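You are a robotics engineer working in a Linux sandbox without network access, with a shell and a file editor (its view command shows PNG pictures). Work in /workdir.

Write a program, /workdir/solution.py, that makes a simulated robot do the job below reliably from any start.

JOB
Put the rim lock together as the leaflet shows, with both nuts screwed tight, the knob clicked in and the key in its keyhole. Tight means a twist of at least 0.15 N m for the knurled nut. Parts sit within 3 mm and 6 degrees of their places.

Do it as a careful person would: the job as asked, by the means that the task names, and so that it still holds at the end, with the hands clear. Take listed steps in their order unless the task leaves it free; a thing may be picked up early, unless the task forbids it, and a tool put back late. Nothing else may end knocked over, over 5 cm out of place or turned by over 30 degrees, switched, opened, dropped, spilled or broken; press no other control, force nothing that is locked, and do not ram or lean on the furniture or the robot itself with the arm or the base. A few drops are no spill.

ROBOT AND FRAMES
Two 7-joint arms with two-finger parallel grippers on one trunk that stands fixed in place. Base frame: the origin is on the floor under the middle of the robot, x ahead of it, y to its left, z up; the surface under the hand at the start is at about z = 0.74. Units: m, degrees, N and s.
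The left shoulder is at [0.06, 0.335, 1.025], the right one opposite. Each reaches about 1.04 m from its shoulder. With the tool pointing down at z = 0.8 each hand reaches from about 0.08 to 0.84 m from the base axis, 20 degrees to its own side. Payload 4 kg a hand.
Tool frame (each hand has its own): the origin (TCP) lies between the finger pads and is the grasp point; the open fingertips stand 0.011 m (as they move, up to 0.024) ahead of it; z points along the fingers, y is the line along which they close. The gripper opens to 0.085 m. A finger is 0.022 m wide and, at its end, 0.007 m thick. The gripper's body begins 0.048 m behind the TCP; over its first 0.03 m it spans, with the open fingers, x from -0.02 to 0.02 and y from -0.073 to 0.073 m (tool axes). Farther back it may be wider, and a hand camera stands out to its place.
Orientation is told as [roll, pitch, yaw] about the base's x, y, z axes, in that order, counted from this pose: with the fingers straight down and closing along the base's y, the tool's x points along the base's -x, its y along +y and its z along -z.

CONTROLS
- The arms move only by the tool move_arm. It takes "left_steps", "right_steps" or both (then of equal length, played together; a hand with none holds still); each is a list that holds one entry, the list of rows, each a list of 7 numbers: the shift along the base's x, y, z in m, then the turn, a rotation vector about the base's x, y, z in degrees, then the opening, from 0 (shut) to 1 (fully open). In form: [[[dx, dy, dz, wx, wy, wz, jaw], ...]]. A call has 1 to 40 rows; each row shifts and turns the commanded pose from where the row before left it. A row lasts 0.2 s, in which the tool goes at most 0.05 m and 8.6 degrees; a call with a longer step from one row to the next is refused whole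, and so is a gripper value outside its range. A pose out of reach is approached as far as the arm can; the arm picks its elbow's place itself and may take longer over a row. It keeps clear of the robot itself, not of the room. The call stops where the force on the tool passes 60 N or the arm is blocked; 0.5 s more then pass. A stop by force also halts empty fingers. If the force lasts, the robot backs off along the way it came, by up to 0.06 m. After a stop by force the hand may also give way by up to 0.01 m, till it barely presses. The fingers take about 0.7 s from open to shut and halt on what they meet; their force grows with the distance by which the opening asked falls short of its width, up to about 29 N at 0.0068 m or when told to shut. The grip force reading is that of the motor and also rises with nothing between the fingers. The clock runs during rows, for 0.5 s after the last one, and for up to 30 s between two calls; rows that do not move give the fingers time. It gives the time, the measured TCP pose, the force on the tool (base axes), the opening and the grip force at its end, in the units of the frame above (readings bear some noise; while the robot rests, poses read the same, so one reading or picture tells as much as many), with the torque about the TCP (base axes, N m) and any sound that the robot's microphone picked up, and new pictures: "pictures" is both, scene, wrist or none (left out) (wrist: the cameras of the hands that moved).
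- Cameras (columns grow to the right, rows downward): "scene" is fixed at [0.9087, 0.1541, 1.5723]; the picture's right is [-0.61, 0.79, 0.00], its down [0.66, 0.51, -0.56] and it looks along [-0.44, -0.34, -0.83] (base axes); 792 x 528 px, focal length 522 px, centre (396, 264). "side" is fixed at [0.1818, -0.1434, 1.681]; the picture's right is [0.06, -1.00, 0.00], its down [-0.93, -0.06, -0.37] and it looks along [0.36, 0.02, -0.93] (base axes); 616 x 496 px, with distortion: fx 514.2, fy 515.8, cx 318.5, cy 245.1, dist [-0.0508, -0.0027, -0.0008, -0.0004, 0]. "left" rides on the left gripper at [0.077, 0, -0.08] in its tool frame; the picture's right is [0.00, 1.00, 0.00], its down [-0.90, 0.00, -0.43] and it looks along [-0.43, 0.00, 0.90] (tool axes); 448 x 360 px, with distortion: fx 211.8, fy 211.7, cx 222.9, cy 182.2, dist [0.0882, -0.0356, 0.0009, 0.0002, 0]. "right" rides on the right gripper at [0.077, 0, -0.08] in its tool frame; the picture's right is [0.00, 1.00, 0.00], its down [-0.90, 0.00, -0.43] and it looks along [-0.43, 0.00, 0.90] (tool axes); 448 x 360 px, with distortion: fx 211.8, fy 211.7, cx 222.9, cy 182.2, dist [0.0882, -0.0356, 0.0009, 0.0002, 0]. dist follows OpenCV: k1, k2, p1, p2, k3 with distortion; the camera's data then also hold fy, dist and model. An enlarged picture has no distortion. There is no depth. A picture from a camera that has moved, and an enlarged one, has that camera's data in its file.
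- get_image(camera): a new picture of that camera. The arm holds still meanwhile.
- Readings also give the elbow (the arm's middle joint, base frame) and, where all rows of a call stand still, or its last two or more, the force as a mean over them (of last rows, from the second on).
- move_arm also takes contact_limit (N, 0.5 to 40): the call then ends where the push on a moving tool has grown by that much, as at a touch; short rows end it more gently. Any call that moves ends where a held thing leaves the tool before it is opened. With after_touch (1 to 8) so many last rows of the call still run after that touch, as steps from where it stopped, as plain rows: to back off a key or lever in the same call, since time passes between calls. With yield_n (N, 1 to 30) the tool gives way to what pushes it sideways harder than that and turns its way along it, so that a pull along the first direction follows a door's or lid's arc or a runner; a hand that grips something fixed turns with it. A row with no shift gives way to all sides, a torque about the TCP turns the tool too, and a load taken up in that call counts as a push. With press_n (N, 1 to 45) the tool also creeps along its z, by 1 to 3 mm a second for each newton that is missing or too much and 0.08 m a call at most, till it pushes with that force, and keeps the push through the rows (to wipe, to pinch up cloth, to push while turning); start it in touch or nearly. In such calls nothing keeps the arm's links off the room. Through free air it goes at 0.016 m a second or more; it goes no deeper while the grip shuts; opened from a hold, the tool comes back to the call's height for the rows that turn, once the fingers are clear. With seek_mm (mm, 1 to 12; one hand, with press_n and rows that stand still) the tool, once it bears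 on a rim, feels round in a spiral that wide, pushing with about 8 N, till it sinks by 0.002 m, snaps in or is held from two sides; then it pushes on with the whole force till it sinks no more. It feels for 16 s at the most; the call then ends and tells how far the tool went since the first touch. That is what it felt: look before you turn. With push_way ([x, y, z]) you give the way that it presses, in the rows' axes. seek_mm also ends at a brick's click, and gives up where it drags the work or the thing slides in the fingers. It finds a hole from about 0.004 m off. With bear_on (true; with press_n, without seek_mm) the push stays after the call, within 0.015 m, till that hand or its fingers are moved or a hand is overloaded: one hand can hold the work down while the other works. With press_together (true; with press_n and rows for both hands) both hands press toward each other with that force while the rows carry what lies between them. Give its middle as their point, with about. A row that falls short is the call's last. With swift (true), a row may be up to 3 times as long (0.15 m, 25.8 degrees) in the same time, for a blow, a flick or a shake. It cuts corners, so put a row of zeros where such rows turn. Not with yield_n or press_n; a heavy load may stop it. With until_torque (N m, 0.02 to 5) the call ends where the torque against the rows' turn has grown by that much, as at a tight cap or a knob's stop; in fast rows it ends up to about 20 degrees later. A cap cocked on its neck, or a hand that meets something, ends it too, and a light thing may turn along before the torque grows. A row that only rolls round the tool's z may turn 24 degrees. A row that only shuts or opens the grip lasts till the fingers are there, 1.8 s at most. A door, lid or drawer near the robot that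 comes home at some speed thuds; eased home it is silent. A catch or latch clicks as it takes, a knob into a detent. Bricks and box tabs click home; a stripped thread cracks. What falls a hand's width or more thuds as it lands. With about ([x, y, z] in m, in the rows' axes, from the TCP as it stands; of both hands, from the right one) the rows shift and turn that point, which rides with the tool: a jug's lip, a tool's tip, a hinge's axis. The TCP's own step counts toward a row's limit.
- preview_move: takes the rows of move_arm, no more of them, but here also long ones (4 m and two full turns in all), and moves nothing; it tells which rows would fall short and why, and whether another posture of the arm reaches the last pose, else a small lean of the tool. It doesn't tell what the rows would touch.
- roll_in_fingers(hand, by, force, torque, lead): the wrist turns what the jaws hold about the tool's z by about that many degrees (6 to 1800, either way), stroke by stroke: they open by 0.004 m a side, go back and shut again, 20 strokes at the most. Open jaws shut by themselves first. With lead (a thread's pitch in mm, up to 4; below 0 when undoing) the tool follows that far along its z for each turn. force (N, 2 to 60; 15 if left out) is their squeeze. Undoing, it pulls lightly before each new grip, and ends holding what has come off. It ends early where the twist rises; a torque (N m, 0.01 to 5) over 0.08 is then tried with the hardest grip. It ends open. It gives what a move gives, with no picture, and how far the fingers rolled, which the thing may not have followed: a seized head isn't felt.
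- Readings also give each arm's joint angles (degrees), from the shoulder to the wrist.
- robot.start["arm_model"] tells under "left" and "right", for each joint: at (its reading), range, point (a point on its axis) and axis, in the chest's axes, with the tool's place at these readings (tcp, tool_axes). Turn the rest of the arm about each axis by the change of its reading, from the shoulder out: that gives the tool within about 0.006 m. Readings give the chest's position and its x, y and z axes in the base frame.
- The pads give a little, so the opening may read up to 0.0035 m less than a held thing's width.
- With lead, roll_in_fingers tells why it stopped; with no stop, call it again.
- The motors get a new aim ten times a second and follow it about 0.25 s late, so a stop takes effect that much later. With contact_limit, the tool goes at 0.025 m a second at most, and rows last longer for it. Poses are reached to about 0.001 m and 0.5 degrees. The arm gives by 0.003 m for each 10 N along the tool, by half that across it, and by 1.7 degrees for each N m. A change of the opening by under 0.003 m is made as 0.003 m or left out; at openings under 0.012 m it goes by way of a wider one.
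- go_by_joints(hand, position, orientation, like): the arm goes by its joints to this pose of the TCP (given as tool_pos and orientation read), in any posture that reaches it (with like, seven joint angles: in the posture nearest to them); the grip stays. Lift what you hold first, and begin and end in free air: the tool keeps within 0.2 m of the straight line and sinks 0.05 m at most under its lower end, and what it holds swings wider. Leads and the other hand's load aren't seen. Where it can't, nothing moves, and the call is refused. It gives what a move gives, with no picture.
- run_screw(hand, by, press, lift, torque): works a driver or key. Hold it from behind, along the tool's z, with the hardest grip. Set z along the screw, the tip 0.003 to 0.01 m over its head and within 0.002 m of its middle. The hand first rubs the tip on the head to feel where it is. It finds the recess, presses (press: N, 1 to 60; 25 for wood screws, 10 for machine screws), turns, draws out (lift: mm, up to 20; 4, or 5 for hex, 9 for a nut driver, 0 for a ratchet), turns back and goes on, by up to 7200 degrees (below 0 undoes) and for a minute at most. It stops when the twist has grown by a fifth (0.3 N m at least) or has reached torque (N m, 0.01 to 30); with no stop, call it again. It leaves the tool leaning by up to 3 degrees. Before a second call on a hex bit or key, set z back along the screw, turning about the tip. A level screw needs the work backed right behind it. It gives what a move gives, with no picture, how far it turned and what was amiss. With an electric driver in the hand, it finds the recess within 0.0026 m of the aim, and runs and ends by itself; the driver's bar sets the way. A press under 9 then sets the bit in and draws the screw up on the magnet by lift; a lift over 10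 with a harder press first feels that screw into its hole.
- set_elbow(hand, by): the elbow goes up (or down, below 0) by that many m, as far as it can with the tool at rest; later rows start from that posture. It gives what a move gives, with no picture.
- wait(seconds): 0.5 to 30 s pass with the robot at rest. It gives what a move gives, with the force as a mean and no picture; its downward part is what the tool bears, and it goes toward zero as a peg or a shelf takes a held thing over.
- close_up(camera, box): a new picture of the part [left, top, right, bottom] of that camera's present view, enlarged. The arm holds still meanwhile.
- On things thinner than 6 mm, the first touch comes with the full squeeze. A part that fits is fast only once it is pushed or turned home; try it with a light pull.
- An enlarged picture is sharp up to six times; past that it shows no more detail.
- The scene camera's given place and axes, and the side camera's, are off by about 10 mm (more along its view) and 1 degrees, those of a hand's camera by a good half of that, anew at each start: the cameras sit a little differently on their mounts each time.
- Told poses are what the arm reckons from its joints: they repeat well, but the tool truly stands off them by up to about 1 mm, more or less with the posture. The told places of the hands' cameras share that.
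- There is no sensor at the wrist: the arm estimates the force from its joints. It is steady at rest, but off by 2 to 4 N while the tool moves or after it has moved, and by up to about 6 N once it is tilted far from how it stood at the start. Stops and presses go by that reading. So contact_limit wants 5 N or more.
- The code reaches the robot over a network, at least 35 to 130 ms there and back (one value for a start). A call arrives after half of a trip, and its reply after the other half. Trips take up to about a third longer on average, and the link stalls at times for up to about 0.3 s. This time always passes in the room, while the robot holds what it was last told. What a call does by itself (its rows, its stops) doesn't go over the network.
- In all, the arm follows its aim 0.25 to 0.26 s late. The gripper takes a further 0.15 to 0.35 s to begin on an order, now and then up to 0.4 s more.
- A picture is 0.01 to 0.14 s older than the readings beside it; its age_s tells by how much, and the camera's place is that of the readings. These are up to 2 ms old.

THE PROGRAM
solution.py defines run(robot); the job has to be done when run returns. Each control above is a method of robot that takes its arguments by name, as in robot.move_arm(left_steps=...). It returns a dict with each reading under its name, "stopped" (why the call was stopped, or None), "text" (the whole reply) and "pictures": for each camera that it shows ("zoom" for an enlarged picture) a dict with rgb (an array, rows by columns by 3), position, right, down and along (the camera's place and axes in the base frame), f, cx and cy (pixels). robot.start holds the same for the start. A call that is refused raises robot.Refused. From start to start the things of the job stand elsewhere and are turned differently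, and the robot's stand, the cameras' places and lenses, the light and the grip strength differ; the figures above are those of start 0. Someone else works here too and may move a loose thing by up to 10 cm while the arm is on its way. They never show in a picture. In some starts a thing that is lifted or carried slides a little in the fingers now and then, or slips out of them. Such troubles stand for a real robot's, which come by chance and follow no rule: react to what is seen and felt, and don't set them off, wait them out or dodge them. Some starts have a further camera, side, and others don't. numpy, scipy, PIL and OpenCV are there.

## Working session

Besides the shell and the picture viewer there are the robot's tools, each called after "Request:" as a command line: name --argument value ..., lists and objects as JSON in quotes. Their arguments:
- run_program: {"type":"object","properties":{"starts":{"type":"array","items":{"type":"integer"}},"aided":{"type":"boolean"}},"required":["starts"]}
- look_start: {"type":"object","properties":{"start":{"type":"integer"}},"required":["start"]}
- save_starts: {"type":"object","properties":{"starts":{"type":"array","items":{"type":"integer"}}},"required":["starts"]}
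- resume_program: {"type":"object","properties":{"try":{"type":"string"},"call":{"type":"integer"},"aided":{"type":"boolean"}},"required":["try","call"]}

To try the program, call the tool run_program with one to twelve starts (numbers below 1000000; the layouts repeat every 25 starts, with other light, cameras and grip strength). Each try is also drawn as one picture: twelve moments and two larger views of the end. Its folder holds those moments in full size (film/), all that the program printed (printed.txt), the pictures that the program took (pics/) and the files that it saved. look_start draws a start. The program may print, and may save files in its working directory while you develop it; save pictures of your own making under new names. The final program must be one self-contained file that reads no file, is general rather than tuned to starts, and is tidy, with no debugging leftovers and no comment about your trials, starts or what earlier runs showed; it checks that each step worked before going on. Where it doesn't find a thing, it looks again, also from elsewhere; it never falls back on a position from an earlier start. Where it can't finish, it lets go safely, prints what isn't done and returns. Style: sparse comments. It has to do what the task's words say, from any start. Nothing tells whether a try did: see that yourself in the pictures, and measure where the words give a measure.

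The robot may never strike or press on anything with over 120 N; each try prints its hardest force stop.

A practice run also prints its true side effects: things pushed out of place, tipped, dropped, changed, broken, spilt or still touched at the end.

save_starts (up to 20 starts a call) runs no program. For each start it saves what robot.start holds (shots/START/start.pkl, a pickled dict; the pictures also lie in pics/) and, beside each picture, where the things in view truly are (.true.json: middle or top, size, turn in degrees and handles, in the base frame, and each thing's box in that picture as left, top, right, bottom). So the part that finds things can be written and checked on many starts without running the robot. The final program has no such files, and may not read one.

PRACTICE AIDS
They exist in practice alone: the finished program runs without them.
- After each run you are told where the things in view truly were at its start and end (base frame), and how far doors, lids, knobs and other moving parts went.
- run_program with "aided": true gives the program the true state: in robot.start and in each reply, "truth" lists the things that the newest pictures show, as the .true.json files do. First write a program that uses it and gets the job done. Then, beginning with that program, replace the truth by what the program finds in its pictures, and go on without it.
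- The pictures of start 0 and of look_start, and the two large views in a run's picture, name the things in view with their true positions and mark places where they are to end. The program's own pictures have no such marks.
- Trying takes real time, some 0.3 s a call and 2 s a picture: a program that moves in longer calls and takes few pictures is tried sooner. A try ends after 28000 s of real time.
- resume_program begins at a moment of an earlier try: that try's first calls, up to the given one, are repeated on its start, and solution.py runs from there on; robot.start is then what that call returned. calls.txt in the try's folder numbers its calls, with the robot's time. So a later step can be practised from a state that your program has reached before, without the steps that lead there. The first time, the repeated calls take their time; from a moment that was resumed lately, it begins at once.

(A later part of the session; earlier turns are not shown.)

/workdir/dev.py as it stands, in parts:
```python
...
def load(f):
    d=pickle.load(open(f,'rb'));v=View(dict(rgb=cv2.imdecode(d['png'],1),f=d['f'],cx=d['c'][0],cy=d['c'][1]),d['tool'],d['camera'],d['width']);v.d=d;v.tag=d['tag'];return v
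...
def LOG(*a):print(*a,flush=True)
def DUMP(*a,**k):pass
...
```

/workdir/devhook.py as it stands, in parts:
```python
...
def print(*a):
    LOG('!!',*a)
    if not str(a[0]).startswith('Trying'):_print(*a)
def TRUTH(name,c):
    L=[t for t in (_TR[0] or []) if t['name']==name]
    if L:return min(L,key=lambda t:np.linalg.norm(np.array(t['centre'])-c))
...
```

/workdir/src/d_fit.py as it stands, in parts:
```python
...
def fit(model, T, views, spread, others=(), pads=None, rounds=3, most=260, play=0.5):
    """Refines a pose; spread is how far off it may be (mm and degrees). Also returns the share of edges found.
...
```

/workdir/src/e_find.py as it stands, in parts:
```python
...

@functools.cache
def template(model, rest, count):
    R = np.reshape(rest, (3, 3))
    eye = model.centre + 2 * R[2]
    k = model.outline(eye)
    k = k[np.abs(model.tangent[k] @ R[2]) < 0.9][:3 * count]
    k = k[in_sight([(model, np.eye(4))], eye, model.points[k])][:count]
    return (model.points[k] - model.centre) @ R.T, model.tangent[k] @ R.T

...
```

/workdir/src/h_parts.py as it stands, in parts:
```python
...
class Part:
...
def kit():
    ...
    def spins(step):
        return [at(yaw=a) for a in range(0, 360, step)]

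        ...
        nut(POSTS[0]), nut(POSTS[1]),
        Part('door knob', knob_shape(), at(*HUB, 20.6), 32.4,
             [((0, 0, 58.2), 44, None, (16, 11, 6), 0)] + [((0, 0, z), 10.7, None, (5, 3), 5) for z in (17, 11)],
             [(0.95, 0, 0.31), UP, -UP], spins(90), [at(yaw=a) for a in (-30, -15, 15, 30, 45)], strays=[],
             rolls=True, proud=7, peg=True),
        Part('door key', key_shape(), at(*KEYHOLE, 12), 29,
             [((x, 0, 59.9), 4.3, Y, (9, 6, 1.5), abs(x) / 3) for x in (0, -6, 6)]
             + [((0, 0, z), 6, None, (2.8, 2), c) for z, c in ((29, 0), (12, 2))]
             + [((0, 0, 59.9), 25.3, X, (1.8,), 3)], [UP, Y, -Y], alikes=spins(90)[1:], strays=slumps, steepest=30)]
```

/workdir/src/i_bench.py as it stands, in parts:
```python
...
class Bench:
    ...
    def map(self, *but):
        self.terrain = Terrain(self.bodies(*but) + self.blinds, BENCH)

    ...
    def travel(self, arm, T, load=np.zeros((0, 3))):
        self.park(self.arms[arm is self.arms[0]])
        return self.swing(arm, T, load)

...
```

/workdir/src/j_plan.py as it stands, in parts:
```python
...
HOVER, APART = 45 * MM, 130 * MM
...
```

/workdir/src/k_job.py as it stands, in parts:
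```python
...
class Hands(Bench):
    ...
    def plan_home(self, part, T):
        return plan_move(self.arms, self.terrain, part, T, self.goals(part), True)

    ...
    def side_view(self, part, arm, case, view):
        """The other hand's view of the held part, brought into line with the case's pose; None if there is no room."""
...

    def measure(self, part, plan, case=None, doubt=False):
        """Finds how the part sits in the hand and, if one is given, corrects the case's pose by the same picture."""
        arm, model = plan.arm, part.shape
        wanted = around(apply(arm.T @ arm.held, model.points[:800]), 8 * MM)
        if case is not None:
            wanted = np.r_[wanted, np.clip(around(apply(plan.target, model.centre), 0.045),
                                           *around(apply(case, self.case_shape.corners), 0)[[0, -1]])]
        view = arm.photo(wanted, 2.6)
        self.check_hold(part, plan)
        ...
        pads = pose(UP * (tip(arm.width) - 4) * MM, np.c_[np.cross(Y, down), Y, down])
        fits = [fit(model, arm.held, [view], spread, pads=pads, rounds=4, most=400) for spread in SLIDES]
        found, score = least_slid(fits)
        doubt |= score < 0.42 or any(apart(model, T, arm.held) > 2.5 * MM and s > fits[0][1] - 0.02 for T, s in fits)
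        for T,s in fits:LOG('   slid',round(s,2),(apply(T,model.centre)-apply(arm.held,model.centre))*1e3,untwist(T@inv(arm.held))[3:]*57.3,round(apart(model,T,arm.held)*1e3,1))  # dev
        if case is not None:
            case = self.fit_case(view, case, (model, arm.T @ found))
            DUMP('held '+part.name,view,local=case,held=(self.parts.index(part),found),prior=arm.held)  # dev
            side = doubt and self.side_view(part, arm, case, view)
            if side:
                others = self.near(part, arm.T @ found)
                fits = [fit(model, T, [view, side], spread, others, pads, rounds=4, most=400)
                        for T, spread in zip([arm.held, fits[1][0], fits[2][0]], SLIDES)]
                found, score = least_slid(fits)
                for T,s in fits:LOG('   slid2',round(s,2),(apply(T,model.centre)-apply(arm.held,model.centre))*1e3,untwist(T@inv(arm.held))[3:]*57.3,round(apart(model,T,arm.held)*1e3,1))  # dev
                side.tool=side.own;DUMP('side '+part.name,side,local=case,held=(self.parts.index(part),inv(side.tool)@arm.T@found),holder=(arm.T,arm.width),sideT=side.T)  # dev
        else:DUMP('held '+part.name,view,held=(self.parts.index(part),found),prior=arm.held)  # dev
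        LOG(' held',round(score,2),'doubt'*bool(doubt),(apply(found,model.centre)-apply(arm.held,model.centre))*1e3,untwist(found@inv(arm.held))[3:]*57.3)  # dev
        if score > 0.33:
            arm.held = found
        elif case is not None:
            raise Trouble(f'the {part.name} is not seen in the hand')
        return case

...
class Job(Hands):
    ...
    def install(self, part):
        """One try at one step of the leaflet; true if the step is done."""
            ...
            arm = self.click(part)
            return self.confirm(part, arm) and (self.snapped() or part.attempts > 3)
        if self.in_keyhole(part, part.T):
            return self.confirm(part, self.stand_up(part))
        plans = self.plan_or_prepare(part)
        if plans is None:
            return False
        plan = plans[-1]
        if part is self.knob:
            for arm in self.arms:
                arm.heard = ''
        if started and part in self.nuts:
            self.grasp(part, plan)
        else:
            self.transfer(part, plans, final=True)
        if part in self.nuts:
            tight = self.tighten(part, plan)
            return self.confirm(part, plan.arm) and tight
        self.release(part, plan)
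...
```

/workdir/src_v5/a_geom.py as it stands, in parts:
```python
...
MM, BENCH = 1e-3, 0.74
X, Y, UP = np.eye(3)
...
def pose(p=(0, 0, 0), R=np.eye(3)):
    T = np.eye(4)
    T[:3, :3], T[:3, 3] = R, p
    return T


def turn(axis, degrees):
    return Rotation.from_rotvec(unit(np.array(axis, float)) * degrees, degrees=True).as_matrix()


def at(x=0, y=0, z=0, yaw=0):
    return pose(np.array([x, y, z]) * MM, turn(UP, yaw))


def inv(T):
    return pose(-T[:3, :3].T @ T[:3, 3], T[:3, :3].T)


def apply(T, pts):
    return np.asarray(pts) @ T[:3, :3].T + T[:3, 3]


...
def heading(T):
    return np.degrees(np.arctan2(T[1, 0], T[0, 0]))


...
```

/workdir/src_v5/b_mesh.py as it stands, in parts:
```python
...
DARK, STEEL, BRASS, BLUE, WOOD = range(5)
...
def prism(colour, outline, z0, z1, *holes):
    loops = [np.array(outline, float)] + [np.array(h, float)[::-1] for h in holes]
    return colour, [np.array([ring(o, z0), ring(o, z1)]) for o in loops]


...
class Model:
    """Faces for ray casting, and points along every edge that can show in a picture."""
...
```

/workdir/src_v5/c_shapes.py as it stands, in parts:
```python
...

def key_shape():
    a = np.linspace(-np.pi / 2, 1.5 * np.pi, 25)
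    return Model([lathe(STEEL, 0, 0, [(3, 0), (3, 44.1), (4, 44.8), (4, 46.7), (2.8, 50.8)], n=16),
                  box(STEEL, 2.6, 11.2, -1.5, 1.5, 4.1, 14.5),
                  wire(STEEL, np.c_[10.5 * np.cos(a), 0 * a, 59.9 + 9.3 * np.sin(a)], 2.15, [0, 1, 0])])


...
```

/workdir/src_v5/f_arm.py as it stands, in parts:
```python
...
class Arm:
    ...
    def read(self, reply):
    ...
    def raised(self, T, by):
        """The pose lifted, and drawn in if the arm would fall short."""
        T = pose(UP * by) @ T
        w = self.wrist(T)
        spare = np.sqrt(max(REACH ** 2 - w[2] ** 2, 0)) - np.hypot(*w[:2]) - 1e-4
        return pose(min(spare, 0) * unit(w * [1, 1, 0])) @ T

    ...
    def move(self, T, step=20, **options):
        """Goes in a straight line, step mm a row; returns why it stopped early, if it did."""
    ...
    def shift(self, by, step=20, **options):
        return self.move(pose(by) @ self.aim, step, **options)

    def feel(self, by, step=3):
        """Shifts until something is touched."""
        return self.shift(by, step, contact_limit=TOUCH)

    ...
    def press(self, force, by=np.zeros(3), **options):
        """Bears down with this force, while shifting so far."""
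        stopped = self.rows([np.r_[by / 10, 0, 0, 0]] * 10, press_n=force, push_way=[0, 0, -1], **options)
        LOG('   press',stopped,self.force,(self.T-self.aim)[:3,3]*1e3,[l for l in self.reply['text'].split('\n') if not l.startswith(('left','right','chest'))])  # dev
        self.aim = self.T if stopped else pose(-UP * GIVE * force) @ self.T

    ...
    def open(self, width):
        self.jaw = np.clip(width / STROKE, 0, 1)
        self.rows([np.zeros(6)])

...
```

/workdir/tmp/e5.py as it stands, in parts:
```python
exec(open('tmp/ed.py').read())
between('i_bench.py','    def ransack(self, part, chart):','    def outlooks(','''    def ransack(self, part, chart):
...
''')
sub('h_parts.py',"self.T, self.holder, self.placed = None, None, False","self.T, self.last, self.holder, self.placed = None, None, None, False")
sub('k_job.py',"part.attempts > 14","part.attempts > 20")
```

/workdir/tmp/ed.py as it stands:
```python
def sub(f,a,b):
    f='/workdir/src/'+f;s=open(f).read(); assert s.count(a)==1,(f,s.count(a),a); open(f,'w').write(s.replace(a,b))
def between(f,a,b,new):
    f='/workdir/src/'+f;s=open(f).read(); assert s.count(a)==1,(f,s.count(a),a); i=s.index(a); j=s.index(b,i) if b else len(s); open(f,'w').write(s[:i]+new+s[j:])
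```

```bash
cd /workdir && awk '/SAVE latch spring/{p=1} /SAVE follower/{p=0} p' runs/028_start57/log.txt | grep -v -E "^ +[0-9]+ +(slid|case|check|[0-9]+ [0-9] \[)" | cut -c1-200 | head -70
```

```text
  90 == SAVE latch spring call 120 clock 155.8 144.7
  98  inspect latch spring 0.7 [-110.73  -80.4     4.88] moved [-0.01  0.2  -1.14] up [-0.78 -0.62 -0.  ] fall 0.0
  98       [v007 inspect latch spring] ERR [-0.23  0.9   0.03] tilt 90/0 yaw -120/-30
  98       [v008 inspect latch spring] ERR [-0.23  0.9   0.03] tilt 90/0 yaw -120/-30
  98  misfit latch spring [ -28.46 -107.5   -14.67] 60.2
  99 PLAN latch spring left 2.0 open 10.0 16.0 tilts 0 2 skew 0 tip [ 2.17  1.72 -0.  ] to [-53.8   27.07  23.94] [-0.77 -0.64 -0.  ]
  99  hover 0.07 [ 1.69 -0.45 -0.04] 0.0
  99       [v009 hover latch spring] ERR [71.46 10.45 -0.01] tilt 90/132 yaw -120/-29
  99 !! Trying again: the latch spring is not where it was.
  99 == SAVE latch spring call 130 clock 207.0 144.7
 141        ransack 56 [0.34 0.31 0.3 ]
 150  inspect latch spring 0.32 [-76.51 -54.19  51.94] moved [ 24.5  -33.79  47.1 ] up [0.32 0.07 0.95] fall 0.2
 150       [v010 inspect latch spring] ERR [ 95.96 -23.34  47.09] tilt 19/132 yaw 106/-29
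 150       [v011 inspect latch spring] ERR [ 95.96 -23.34  47.09] tilt 19/132 yaw 106/-29
 207        ransack 56 [0.21 0.19 0.19]
 226  inspect latch spring 0.19 [-62.23 -41.69  33.83] moved [ 12.49 -14.29 -18.12] up [ 0.11 -0.51 -0.85] fall 0.0
 226       [v012 inspect latch spring] ERR [108.45 -37.63  28.97] tilt 148/132 yaw 1/-29
 226       [v013 inspect latch spring] ERR [108.45 -37.63  28.97] tilt 148/132 yaw 1/-29
 231  found latch spring 0.61 [ -99.84 -149.79    6.12] up [ 0.7  -0.72 -0.01]
 238  inspect latch spring 0.66 [-100.13 -149.78    4.77] moved [ 0.    0.3  -1.35] up [ 0.89 -0.46 -0.  ] fall 0.1
 238       [v016 inspect latch spring] ERR [ 0.37  0.38 -0.05] tilt 90/132 yaw -119/-29
 238       [v017 inspect latch spring] ERR [ 0.37  0.38 -0.05] tilt 90/132 yaw -119/-29
 238  misfit latch spring [ -23.17 -176.88  -14.79] 61.5
 239 PLAN latch spring left 1.4 open 10.0 19.0 tilts 0 2 skew 0 tip [-2.47  1.3  -0.  ] to [-53.8   27.13  23.85] [ 0.87 -0.5   0.  ]
 239  hover 0.72 [-0.24  0.2  -0.  ] 0.1
 239       [v018 hover latch spring] ERR [ 0.13  0.57 -0.06] tilt 90/132 yaw -119/-29
 239  closed 9.7 10.0 [ 0.24  0.05  0.8  -0.09 -0.14  0.21]
 240       [v019 held latch spring] ERR tool [-0.57 -0.46 -0.14] tilt 90/133 yaw -180/-90
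 240  held 0.62  [ 0.06 -0.47  0.02] [ 0.03 -0.29  0.24]
 240    trim [-0.06  0.29 -0.  ]
 241       [v020 held latch spring] ERR tool [-1.38 -0.59 -0.55] tilt 91/133 yaw -179/-90
 241  held 0.58  [-0.01 -0.06 -0.03] [0.05 0.26 0.39]
 241    trim [-0.43 -0.65  0.  ]
 241  down False short 0.73 miss [-0.39 -0.57] F [-1.   1.4 -0.5]
 244       [v021 seated latch spring] ERR [ 0.3   0.06 -0.49] tilt 90/135 yaw -180/-90
 244  misfit latch spring [ 0.41  0.08 -0.16] 0.5
 244  seated 0.69
 244 == SAVE latch bolt call 195 clock 355.2 144.7
 245  inspect latch bolt 0.76 [  10.98 -130.2     7.11] moved [ 0.34 -0.07 -1.26] up [-0. -0.  1.] fall 0.0
 245       [v022 inspect latch bolt] ERR [0.85 0.24 0.28] tilt 0/0 yaw 118/118
 245       [v023 inspect latch bolt] ERR [0.85 0.24 0.28] tilt 0/0 yaw 118/118
 245  misfit latch bolt [ -13.57 -155.25  -14.39] 151.6
 245 PLAN latch bolt left 1.7 open 7.6 16.6 tilts 9 9 skew 0 tip [9.87 0.   3.22] to [24.55 25.05 21.5 ] [ 0. -0.  1.]
 245  hover 0.77 [ 0.18 -0.18 -0.14] 0.3
 245       [v024 hover latch bolt] ERR [1.03 0.07 0.14] tilt 0/0 yaw 118/118
 245  closed 8.0 7.6 [-0.18 -0.44 -0.14  0.01 -0.06  0.26]
 245 SABOTAGE latch bolt 0.54 [ 26.98 -30.36  80.59]
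 245 !! Trying again: the latch bolt slipped out of the fingers.
 245 == SAVE latch bolt call 223 clock 392.4 144.7
 248  inspect latch bolt 0.69 [ 50.32 -96.04   8.84] moved [-65.33 -23.28 -47.09] up [-0.01  0.12  0.99] fall 0.6
 248       [v025 inspect latch bolt] ERR [-0.02  0.87  2.  ] tilt 7/0 yaw 75/74
 248       [v026 inspect latch bolt] ERR [-0.02  0.87  2.  ] tilt 7/0 yaw 75/74
 249  inspect latch bolt 0.71 [ 50.56 -95.69   7.12] moved [ 0.35 -0.24 -1.72] up [-0.   -0.01  1.  ] fall -0.0
 249       [v027 inspect latch bolt] ERR [0.33 0.63 0.28] tilt 0/0 yaw 74/74
 249       [v028 inspect latch bolt] ERR [0.33 0.63 0.28] tilt 0/0 yaw 74/74
 249  misfit latch bolt [  26.01 -120.74  -14.38] 164.2
 250 PLAN latch bolt left 2.7 open 7.6 16.6 tilts 9 9 skew 0 tip [9.87 0.   3.22] to [24.55 25.05 21.5 ] [ 0. -0.  1.]
 250  hover 0.86 [-0.3  -0.27 -0.07] 0.6
 250       [v029 hover latch bolt] ERR [0.03 0.36 0.21] tilt 1/0 yaw 74/74
 250  closed 8.0 7.6 [ 0.54 -0.53 -0.3   0.07  0.26  0.05]
 250       [v030 held latch bolt] ERR tool [-0.6  -0.2   0.35] tilt 0/1 yaw -90/-90
 250  held 0.67  [ 0.1  -0.23  0.11] [-0.26  0.4   0.21]
 250    trim [0.34 0.3  0.  ]
 251       [v031 held latch bolt] ERR tool [-1.14 -0.88  0.04] tilt 1/1 yaw -90/-90
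 251  held 0.66  [-0.01 -0.04  0.  ] [ 0.02  0.09 -0.03]
 251    trim [-0.03 -0.07 -0.  ]
 251  down False short 0.43 miss [ 0.25 -0.23] F [-2.6  1.7  0.9]
 251       [v032 seated latch bolt] ERR [-0.36  0.35 -0.14] tilt 1/0 yaw -90/-90
 251  misfit latch bolt [-0.82 -0.46  0.25] 0.6
 251  seated 0.81
```

```bash
cd /workdir && sed -n '566,575p;588,599p' runs/028_start50/calls.txt | cut -c1-330
```

```text
566 1087.0 s wait
567 1087.0 s close_up
568 1087.1 s close_up
569 1088.0 s move_arm
570 1090.8 s move_arm
571 1092.5 s move_arm
572 1093.9 s move_arm
573 1096.2 s move_arm
574 1097.1 s move_arm
575 1098.4 s go_by_joints
588 1116.9 s close_up
589 1117.8 s move_arm
590 1120.5 s move_arm
591 1122.2 s move_arm
592 1123.6 s move_arm
593 1125.2 s move_arm
594 1126.8 s move_arm
595 1129.9 s go_by_joints
596 1132.8 s go_by_joints
597 1133.6 s move_arm
598 1135.1 s move_arm
599 1136.7 s go_by_joints
```

```bash
cd /workdir && cp -r src src_v6 && cat > tmp/e1.py <<'E'
exec(open('tmp/ed.py').read())
sub('c_shapes.py','''def key_shape():''','''@functools.cache
def spindle_shape():
    """The knob's spindle with its bevelled edges."""
    corner = np.array([[3.9, 3.5], [3.5, 3.9]])
    return Model([prism(STEEL, np.concatenate([corner @ turn(UP, -a)[:2, :2] for a in range(0, 360, 90)]), 0, 30)], 0.4)


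def key_shape():''')
sub('k_job.py','''            side = doubt and self.side_view(part, arm, case, view)
''','''            side = (doubt or part is self.knob) and self.side_view(part, arm, case, view)
''')
sub('k_job.py','''        else:DUMP('held '+part.name,view,held''','''            if part is self.knob:
                found = found @ at(yaw=self.spindle_turn(arm.T @ found, [view, side] if side else [view]))
        else:DUMP('held '+part.name,view,held''')
sub('k_job.py','''    def measure(self,''','''    def spindle_turn(self, T, views):
        """How far the upright knob is turned from T; only its spindle shows that."""
        seen, _ = fit(spindle_shape(), T, views, (0.3, 0.3, 0.3, 0.3, 0.3, 6), [(self.knob.shape, T)], rounds=4, most=400)
        LOG('   spindle',round(heading(inv(T)@seen),1),round(heading(seen),1),_,(TRUTH('door knob',T[:3,3]) or {}).get('yaw'))  # dev
        return heading(inv(T) @ seen)

    def measure(self,''')
sub('h_parts.py','''alikes=spins(90)[1:], strays=slumps, steepest=30)]''','''alikes=spins(90)[1:], strays=slumps,
             proud=2.2, steepest=30)]''')
E
python3 tmp/e1.py && cat src/a_geom.py src/e_find.py && sed -n 1,22p src/c_shapes.py && cat > tmp/t.py <<'E'
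from dev import *
print(spindle_shape().faces[0][0]*1e3)
E
./py tmp/t.py
```

```text
"""Assembles the rim lock: finds each part by fitting its edges to hand-camera pictures, then places it."""
import collections
import functools
import itertools
import warnings

import cv2
import numpy as np
from scipy import ndimage
from scipy.optimize import least_squares
from scipy.spatial.transform import Rotation

MM, BENCH = 1e-3, 0.74
X, Y, UP = np.eye(3)


class Trouble(Exception):
    """A step has gone wrong."""


# Rigid motions, as 4 x 4 matrices.

def pose(p=(0, 0, 0), R=np.eye(3)):
    T = np.eye(4)
    T[:3, :3], T[:3, 3] = R, p
    return T


def turn(axis, degrees):
    return Rotation.from_rotvec(unit(np.array(axis, float)) * degrees, degrees=True).as_matrix()


def at(x=0, y=0, z=0, yaw=0):
    return pose(np.array([x, y, z]) * MM, turn(UP, yaw))


def inv(T):
    return pose(-T[:3, :3].T @ T[:3, 3], T[:3, :3].T)


def apply(T, pts):
    return np.asarray(pts) @ T[:3, :3].T + T[:3, 3]


def unit(v):
    return v / (np.linalg.norm(v, axis=-1, keepdims=True) + 1e-12)


def twist(x):
    return pose(x[:3], Rotation.from_rotvec(x[3:]).as_matrix())


def untwist(T):
    return np.r_[T[:3, 3], Rotation.from_matrix(T[:3, :3]).as_rotvec()]


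def angle(R):
    return np.degrees(Rotation.from_matrix(R[:3, :3]).magnitude())


def heading(T):
    return np.degrees(np.arctan2(T[1, 0], T[0, 0]))


def lean(T):
    return np.degrees(np.arccos(np.clip(T[2, 2], -1, 1)))


def wrap(a, period=360):
    return (a + period / 2) % period - period / 2


def swing(a, b):
    """The smallest rotation that takes direction a to direction b."""
    axis = np.cross(a, b)
    return turn(axis + 1e-9 * Y, np.degrees(np.arctan2(np.linalg.norm(axis), np.dot(a, b))))


def around(points, margin):
    """The corners of the upright box that holds these points with a margin at the sides."""
    points = np.atleast_2d(points)
    grow = np.array([margin, margin, 0])
    return np.array(list(itertools.product(*zip(points.min(0) - grow, points.max(0) + grow))))


# Finding things: outlines as seen from above are slid over the edges of several views.

BINS, LEVEL = 8, 4 * MM


def bin_of(direction):
    return np.arctan2(direction[:, 1], direction[:, 0]) / np.pi * BINS % BINS


@functools.lru_cache(6)
def edges_of(view):
    """Rays through the edge pixels, the bench-plane direction of each edge, and its weight."""
    xx, xy, yy = view.J.transpose(2, 0, 1)
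    normal = 0.5 * np.arctan2(2 * xy, xx - yy)
    nx, ny = np.cos(normal), np.sin(normal)
    strength = across(view.J, nx, ny)
    u, v = np.meshgrid(*map(np.arange, view.size))
    ridge = (strength >= sample(strength, u + nx, v + ny)) & (strength > sample(strength, u - nx, v - ny))
    ridge &= (strength > 2 * view.grain) & view.inside(np.dstack([u, v]), 3)
    uv = np.c_[u[ridge], v[ridge]]
    rays, beside = (r / -r[:, 2:] for r in (view.rays(uv), view.rays(uv + np.c_[-ny[ridge], nx[ridge]])))
    return uv, rays, beside - rays, 1 / (1 + (4 * view.grain / strength[ridge]) ** 2)


def fresh_edges(view, known, blinds):
    """The edges that the known things do not account for, and that the blinds do not cover."""
    edges = edges_of(view)
    mask = np.zeros(view.size[::-1], np.uint8)
    for model, T in known:
        points = apply(T, model.points[model.outline(apply(inv(T), view.eye))])
        points = points[view.inside(view.project(points)[0])]
        u, v = np.rint(view.project(points[in_sight(known, view.eye, points)])[0]).astype(int).T
        mask[v, u] = 1
    reach = int(1.1 * MM * view.f / (view.eye[2] - BENCH) + 0.5)
    mask = cv2.dilate(mask, cv2.getStructuringElement(cv2.MORPH_ELLIPSE, (2 * reach + 1,) * 2))
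    keep = (mask[edges[0][:, 1], edges[0][:, 0]] == 0) & np.isinf(cast(blinds, view.eye, edges[1])[0])
    return [e[keep] for e in edges[1:]]


@functools.cache
def template(model, rest, count):
    R = np.reshape(rest, (3, 3))
    eye = model.centre + 2 * R[2]
    k = model.outline(eye)
    k = k[np.abs(model.tangent[k] @ R[2]) < 0.9][:3 * count]
    k = k[in_sight([(model, np.eye(4))], eye, model.points[k])][:count]
    return (model.points[k] - model.centre) @ R.T, model.tangent[k] @ R.T


@functools.cache
def attitudes(model):
    """Upward directions that between them come near every way in which the model may be propped."""
    ups = unit(np.random.default_rng(0).standard_normal((3000, 3)))
    ups = ups[np.ptp(model.corners @ ups.T, axis=0) < 0.082]
    marks, chosen = ups * np.maximum(model.hi - model.centre, 0.02), []
    while len(ups):
        chosen.append(ups[0])
        keep = np.linalg.norm(marks - marks[0], axis=1) > 7.5 * MM
        ups, marks = ups[keep], marks[keep]
    return chosen


class Chart:
    def __init__(self, views, corners, cell, known=(), blinds=()):
        self.views, self.lo, self.cell = views, corners.min(0)[:2], cell
        self.edges = [fresh_edges(view, known, blinds) for view in views]
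        self.shape = tuple(np.ceil((corners.max(0)[:2] - self.lo) / cell).astype(int))
        self.pad = int(0.11 / cell) + 40
        self.levels = {}
        self.grid = self.lo + np.moveaxis(np.indices(self.shape), 0, -1) * cell
        self.ground = Terrain(known, BENCH).height(self.grid) if known else np.full(self.shape, np.inf)

    def level(self, n):
        """Per edge direction, how much more evidence each cell holds than its surroundings."""
        if n not in self.levels:
            total, cover = np.zeros((BINS, *self.shape), np.float32), np.zeros(self.shape, np.float32)
            grid = np.dstack([self.grid, np.full(self.shape, n * LEVEL)])
            for view, (rays, direction, weight) in zip(self.views, self.edges):
                cells = np.rint((view.eye[:2] + rays[:, :2] * (view.eye[2] - n * LEVEL) - self.lo) / self.cell)
                ok = ((cells >= 0) & (cells < self.shape)).all(1)
                (i, j), b, weight = cells[ok].astype(int).T, bin_of(direction[ok]), weight[ok]
                field = np.zeros_like(total)
                for near in (np.floor(b), np.floor(b) + 1):
                    np.maximum.at(field, (near.astype(int) % BINS, i, j), weight * np.minimum(2 - 2 * abs(b - near), 1))
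                field = np.array([np.maximum(f, 0.6 * cv2.dilate(f, np.ones((3, 3)))) for f in field])
                total += field - cv2.blur(field.mean(0), (11, 11))
                cover += view.inside(view.project(grid)[0])
            field = (100 * total / np.maximum(cover, 1)).clip(-127, 127).astype(np.int8)
            self.levels[n] = np.pad(field, ((0, 0), (self.pad,) * 2, (self.pad,) * 2))
        return self.levels[n]

    def matches(self, model, R, floors, most, yaws=None, count=110):
        """The best places for a model that rests turned by R on a floor at one of these heights."""
        points, tangents = template(model, tuple(R.ravel()), count)
        if yaws is None:
            yaws = np.linspace(0, 360, int(np.clip(3 * model.radius / self.cell, 24, 120)), endpoint=False)
        depth = -((model.points - model.centre) @ R[2]).min()
        best, which = np.full(self.shape, -30000, np.int16), np.zeros(self.shape, int)
        options = list(itertools.product(floors, yaws))
        starts = {floor: np.where(self.ground < floor - 4 * MM, -10000, 0).astype(np.int16) for floor in floors}
        for index, (floor, yaw) in enumerate(options):
            spun = turn(UP, yaw)
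            cells = np.rint((points @ spun.T)[:, :2] / self.cell).astype(int) + self.pad
            bins = np.rint(bin_of(tangents @ spun.T)).astype(int) % BINS
            score = starts[floor].copy()
            for (i, j), b, n in zip(cells, bins, np.rint((floor + depth + points[:, 2]) / LEVEL)):
                score += self.level(n)[b, i:i + self.shape[0], j:j + self.shape[1]]
            which[score > best] = index
            best = np.maximum(best, score)
        peaks = np.argwhere(best == ndimage.maximum_filter(best, max(3, int(0.012 / self.cell))))
        found = []
        for cell in peaks[np.argsort(-best[tuple(peaks.T)])[:most]]:
            floor, yaw = options[which[tuple(cell)]]
            T = pose([*self.lo + cell * self.cell, floor + depth], turn(UP, yaw) @ R) @ pose(-model.centre)
            found.append((best[tuple(cell)] / 100 / len(points), T))
        return found


# The kit. In the case's frame x points to the bolts' openings, y to the latch's side, and z = 0 on the bench.

FLOOR, RIM = 14.5, 36
POSTS, PINS, HUB, KEYHOLE = [(-58, -34), (58, 2)], [(0, -24), (26, -24)], (-24, 2), (16, -1)
PITCH, THREAD, TIGHT = 3.51, 1, 0.3


def case_shape(closed=False):
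    inner = [(-72.1, -49.1), (72.1, -49.1), (72.1, -35.8), (75, -35.8), (75, -12.2), (72.1, -12.2), (72.1, 17.4),
             (75, 17.4), (75, 36.8), (72.1, 36.8), (72.1, 49.1), (-72.1, 49.1)]
    wall = [(75, 36.8), (75, 52), (-75, 52), (-75, -52), (75, -52), (75, -35.8), (72.1, -35.8), (72.1, -49.1),
            (-72.1, -49.1), (-72.1, 49.1), (72.1, 49.1), (72.1, 36.8)]
    lugs = [(x, y, 20.4) for x in (-66, -46) for y in (20.1, 34.2)] + [(2.2, y, 21.5) for y in (21.1, 33.3)]
    outside = [box(WOOD, -81.8, 64.9, -65.6, 65.6, 0, 11.5),
               *[lathe(STEEL, *p, [(3, 35.8), (3, 45.2), (2, 46.3)], n=16) for p in POSTS]]
    if closed:
        return Model([*outside, box(DARK, -75, 75, -52, 52, 11.5, RIM), *[moved(s, at(z=RIM)) for s in cover_solids()]])
    return Model([
        *outside, prism(DARK, inner, 11.5, FLOOR, circle(*HUB, 6.8), circle(*KEYHOLE, 3.8)),
        prism(DARK, wall, 11.5, RIM), box(DARK, 72.1, 75, -12.2, 17.4, 11.5, RIM),
        *[lathe(DARK, *p, [(4.5, FLOOR), (4.5, 35.8)]) for p in POSTS],
        *[lathe(DARK, *p, [(3, FLOOR), (3, 28.6), (1.4, 30.7)], n=16) for p in PINS],
[[ 3.9  3.5  0. ]
 [ 3.5  3.9  0. ]
 [-3.5  3.9  0. ]
 [-3.9  3.5  0. ]
 [-3.9 -3.5  0. ]
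 [-3.5 -3.9  0. ]
 [ 3.5 -3.9  0. ]
 [ 3.9 -3.5  0. ]]
```

```bash
cd /workdir && cat > tmp/opt.py <<'E'
RESUME='/workdir/runs/028_start54/s0625.pkl';CALL=625;CAP=1e9
E
cat > tmp/main.py <<'E'
def _keytruth(job,arm):
    arm.robot.close_up(camera=arm.side,box=[150,150,300,270])
    t=TRUTH('door key',job.key.centre)
    return (t['tilt'],np.round(apply(inv(job.case),np.array(t['centre']))*1e3,1)) if t else (-1,None)
def _assemble(self):
    key=self.key;rng=np.random.default_rng(1);n=0
    while n<100:
        while not key.placed:
            try:key.placed=self.install(key)
            except Trouble as t:LOG('trouble',t)
        key.placed=False;key.tried=[];key.balks=0;key.T=self.case@key.goal
        self.map(key);plan=self.plan_home(key,key.T);arm=plan.arm
        tool=key.T@plan.grip
        self.travel(arm,pose(UP*HOVER)@tool)
        while n<100:
            V=n%4;n+=1
            arm.open(plan.opening);arm.move(tool,8);arm.open(0);arm.held=inv(tool)@key.T
            arm.shift(UP*2*MM)
            dx,dy,dz=rng.uniform(-1,1,3)*[.7,.7,.3];ty=rng.uniform(-1.2,1.2);tx=rng.uniform(-.8,.8)
            seat=self.case@key.goal@at(dx,dy,dz)@pose(R=turn(Y,ty-(V==3)*1.5)@turn(X,tx))@inv(arm.held)
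            arm.move(pose(UP*2*MM)@seat)
            touched=arm.feel(UP*(seat[2,3]-2*MM-arm.aim[2,3]),2)
            if V==1:arm.shift(UP*1.2*MM)
            if V==2:arm.press(8)
            F=arm.force;z=(arm.T-tool)[2,3]*1e3
            t0=_keytruth(self,arm)
            arm.held=None;arm.open(plan.width+9);t1=_keytruth(self,arm)
            arm.shift(-arm.aim[:3,2]*0.015,5);t2=_keytruth(self,arm) if t1[0]<5 else t1
            LOG('EXP',V,np.array([dx,dy,dz,ty,tx]),bool(touched),F,round(z,1),*t0,*t1,*t2)
            if not 0<=t2[0]<5:
                arm.move(arm.raised(arm.aim,HOVER));key.T=self.case@key.goal@key.strays[1 if t2[0]>28 else 0];break
Job.assemble=_assemble
E
./build tmp/opt.py devhook.py tmp/main.py; ls runs/028_start54/s0625.pkl
```

```text
2286 solution.py
runs/028_start54/s0625.pkl
```

Request:
resume_program --try "028_start54" --call 625 --aided true

```text
start 54: the program crashed; ended at 1242 s after 0 calls; force stops 0; side effects: none; picture: runs/029_start54/film.png
truly, at the start (base frame, m): latch bolt middle [0.415, -0.294, 0.747], turned 161.0 degrees; latch spring middle [0.602, 0.167, 0.745], turned -47.0 degrees; follower middle [0.606, 0.046, 0.759], turned 104.0 degrees; dead bolt middle [0.672, -0.282, 0.747], turned 69.0 degrees; brass lever middle [0.519, 0.101, 0.759], turned -90.0 degrees; blued lever middle [0.557, 0.101, 0.759], turned -90.0 degrees; lock cover middle [0.404, 0.0, 0.747], turned 170.0 degrees; door key middle [0.583, -0.283, 0.784], turned -90.0 degrees; knurled nut middle [0.441, -0.143, 0.746], turned -109.0 degrees; knurled nut middle [0.446, -0.219, 0.746], turned 69.0 degrees; door knob middle [0.689, -0.073, 0.755], turned 43.0 degrees; door board middle [0.512, 0.27, 0.781],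 turned -90.0 degrees; door board middle [0.552, 0.27, 0.781], turned -90.0 degrees; door board middle [0.592, 0.27, 0.781], turned -90.0 degrees; door board middle [0.632, 0.27, 0.781], turned -90.0 degrees; oak peg middle [0.42, 0.233, 0.767], turned -90.0 degrees
truly, at the end (base frame, m): latch bolt middle [0.582, -0.114, 0.762], turned -90.0 degrees; latch spring middle [0.584, -0.035, 0.76], turned -90.0 degrees; follower middle [0.564, -0.066, 0.762], turned -90.0 degrees; dead bolt middle [0.533, -0.123, 0.762], turned -90.0 degrees; brass lever middle [0.533, -0.104, 0.762], turned -91.0 degrees; blued lever middle [0.534, -0.103, 0.766], turned -90.0 degrees; lock cover middle [0.557, -0.09, 0.783], turned -90.0 degrees; door key middle [0.583, -0.283, 0.784], turned -90.0 degrees; knurled nut middle [0.523, -0.032, 0.784], turned -132.0 degrees; knurled nut middle [0.559, -0.148, 0.784], turned 41.0 degrees; door knob middle [0.559, -0.066, 0.796], turned 88.0 degrees; lock leaflet middle [0.835, 0.004, 0.873], turned -89.0 degrees; door stile middle [0.377, 0.59, 0.76], turned -90.0 degrees; door stile middle [0.437, 0.59, 0.76], turned -90.0 degrees; door board middle [0.552, 0.27, 0.781], turned -90.0 degrees; oak peg middle [0.42, 0.233, 0.767], turned -90.0 degrees
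Traceback (most recent call last):
  File "solution.py", line 2174, in run
    job = Job(robot)
  File "solution.py", line 1124, in __init__
    self.arms = [Arm(robot, 'left'), Arm(robot, 'right')]
                 ~~~^^^^^^^^^^^^^^^
  File "solution.py", line 743, in __init__
    self.lens = start['pictures'][side]
                ~~~~~~~~~~~~~~~~~^^^^^^
KeyError: 'left'
```

```bash
cd /workdir && cat > tmp/e2.py <<'E'
exec(open('tmp/ed.py').read())
sub('k_job.py','''    job = Job(robot)
''','''    if 'RESUME' in globals():robot.start=_pk.load(open(RESUME,'rb'))['start']  # dev
    job = Job(robot)
''')
E
python3 tmp/e2.py && ./build tmp/opt.py devhook.py tmp/main.py
```

```text
2287 solution.py
```

Request:
resume_program --try "028_start54" --call 625 --aided true

```text
start 54: the program ran to its end; ended at 4651 s after 2524 calls; force stops 0; side effects: none; picture: runs/030_start54/film.png
truly, at the start (base frame, m): latch bolt middle [0.415, -0.294, 0.747], turned 161.0 degrees; latch spring middle [0.602, 0.167, 0.745], turned -47.0 degrees; follower middle [0.606, 0.046, 0.759], turned 104.0 degrees; dead bolt middle [0.672, -0.282, 0.747], turned 69.0 degrees; brass lever middle [0.519, 0.101, 0.759], turned -90.0 degrees; blued lever middle [0.557, 0.101, 0.759], turned -90.0 degrees; lock cover middle [0.404, 0.0, 0.747], turned 170.0 degrees; door key middle [0.583, -0.283, 0.784], turned -90.0 degrees; knurled nut middle [0.441, -0.143, 0.746], turned -109.0 degrees; knurled nut middle [0.446, -0.219, 0.746], turned 69.0 degrees; door knob middle [0.689, -0.073, 0.755], turned 43.0 degrees; door board middle [0.512, 0.27, 0.781], turned -90.0 degrees; door board middle [0.552, 0.27, 0.781], turned -90.0 degrees; door board middle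 [0.592, 0.27, 0.781], turned -90.0 degrees; door board middle [0.632, 0.27, 0.781], turned -90.0 degrees; oak peg middle [0.42, 0.233, 0.767], turned -90.0 degrees
truly, at the end (base frame, m): latch bolt middle [0.582, -0.114, 0.762], turned -90.0 degrees; dead bolt middle [0.533, -0.123, 0.762], turned -90.0 degrees; lock cover middle [0.557, -0.09, 0.783], turned -90.0 degrees; door key middle [0.555, -0.107, 0.788], turned -90.0 degrees; knurled nut middle [0.523, -0.032, 0.784], turned -132.0 degrees; knurled nut middle [0.559, -0.148, 0.784], turned 41.0 degrees; door knob middle [0.559, -0.066, 0.796], turned 88.0 degrees; door stile middle [0.377, 0.59, 0.76], turned -90.0 degrees; door stile middle [0.437, 0.59, 0.76], turned -90.0 degrees; oak peg middle [0.42, 0.309, 0.767], turned -90.0 degrees; oak peg middle [0.42, 0.271, 0.767], turned -90.0 degrees; oak peg middle [0.419, 0.853, 0.767], turned -90.0 degrees; door board middle [0.512, 0.27, 0.781], turned -90.0 degrees
Not in place: door key.
```

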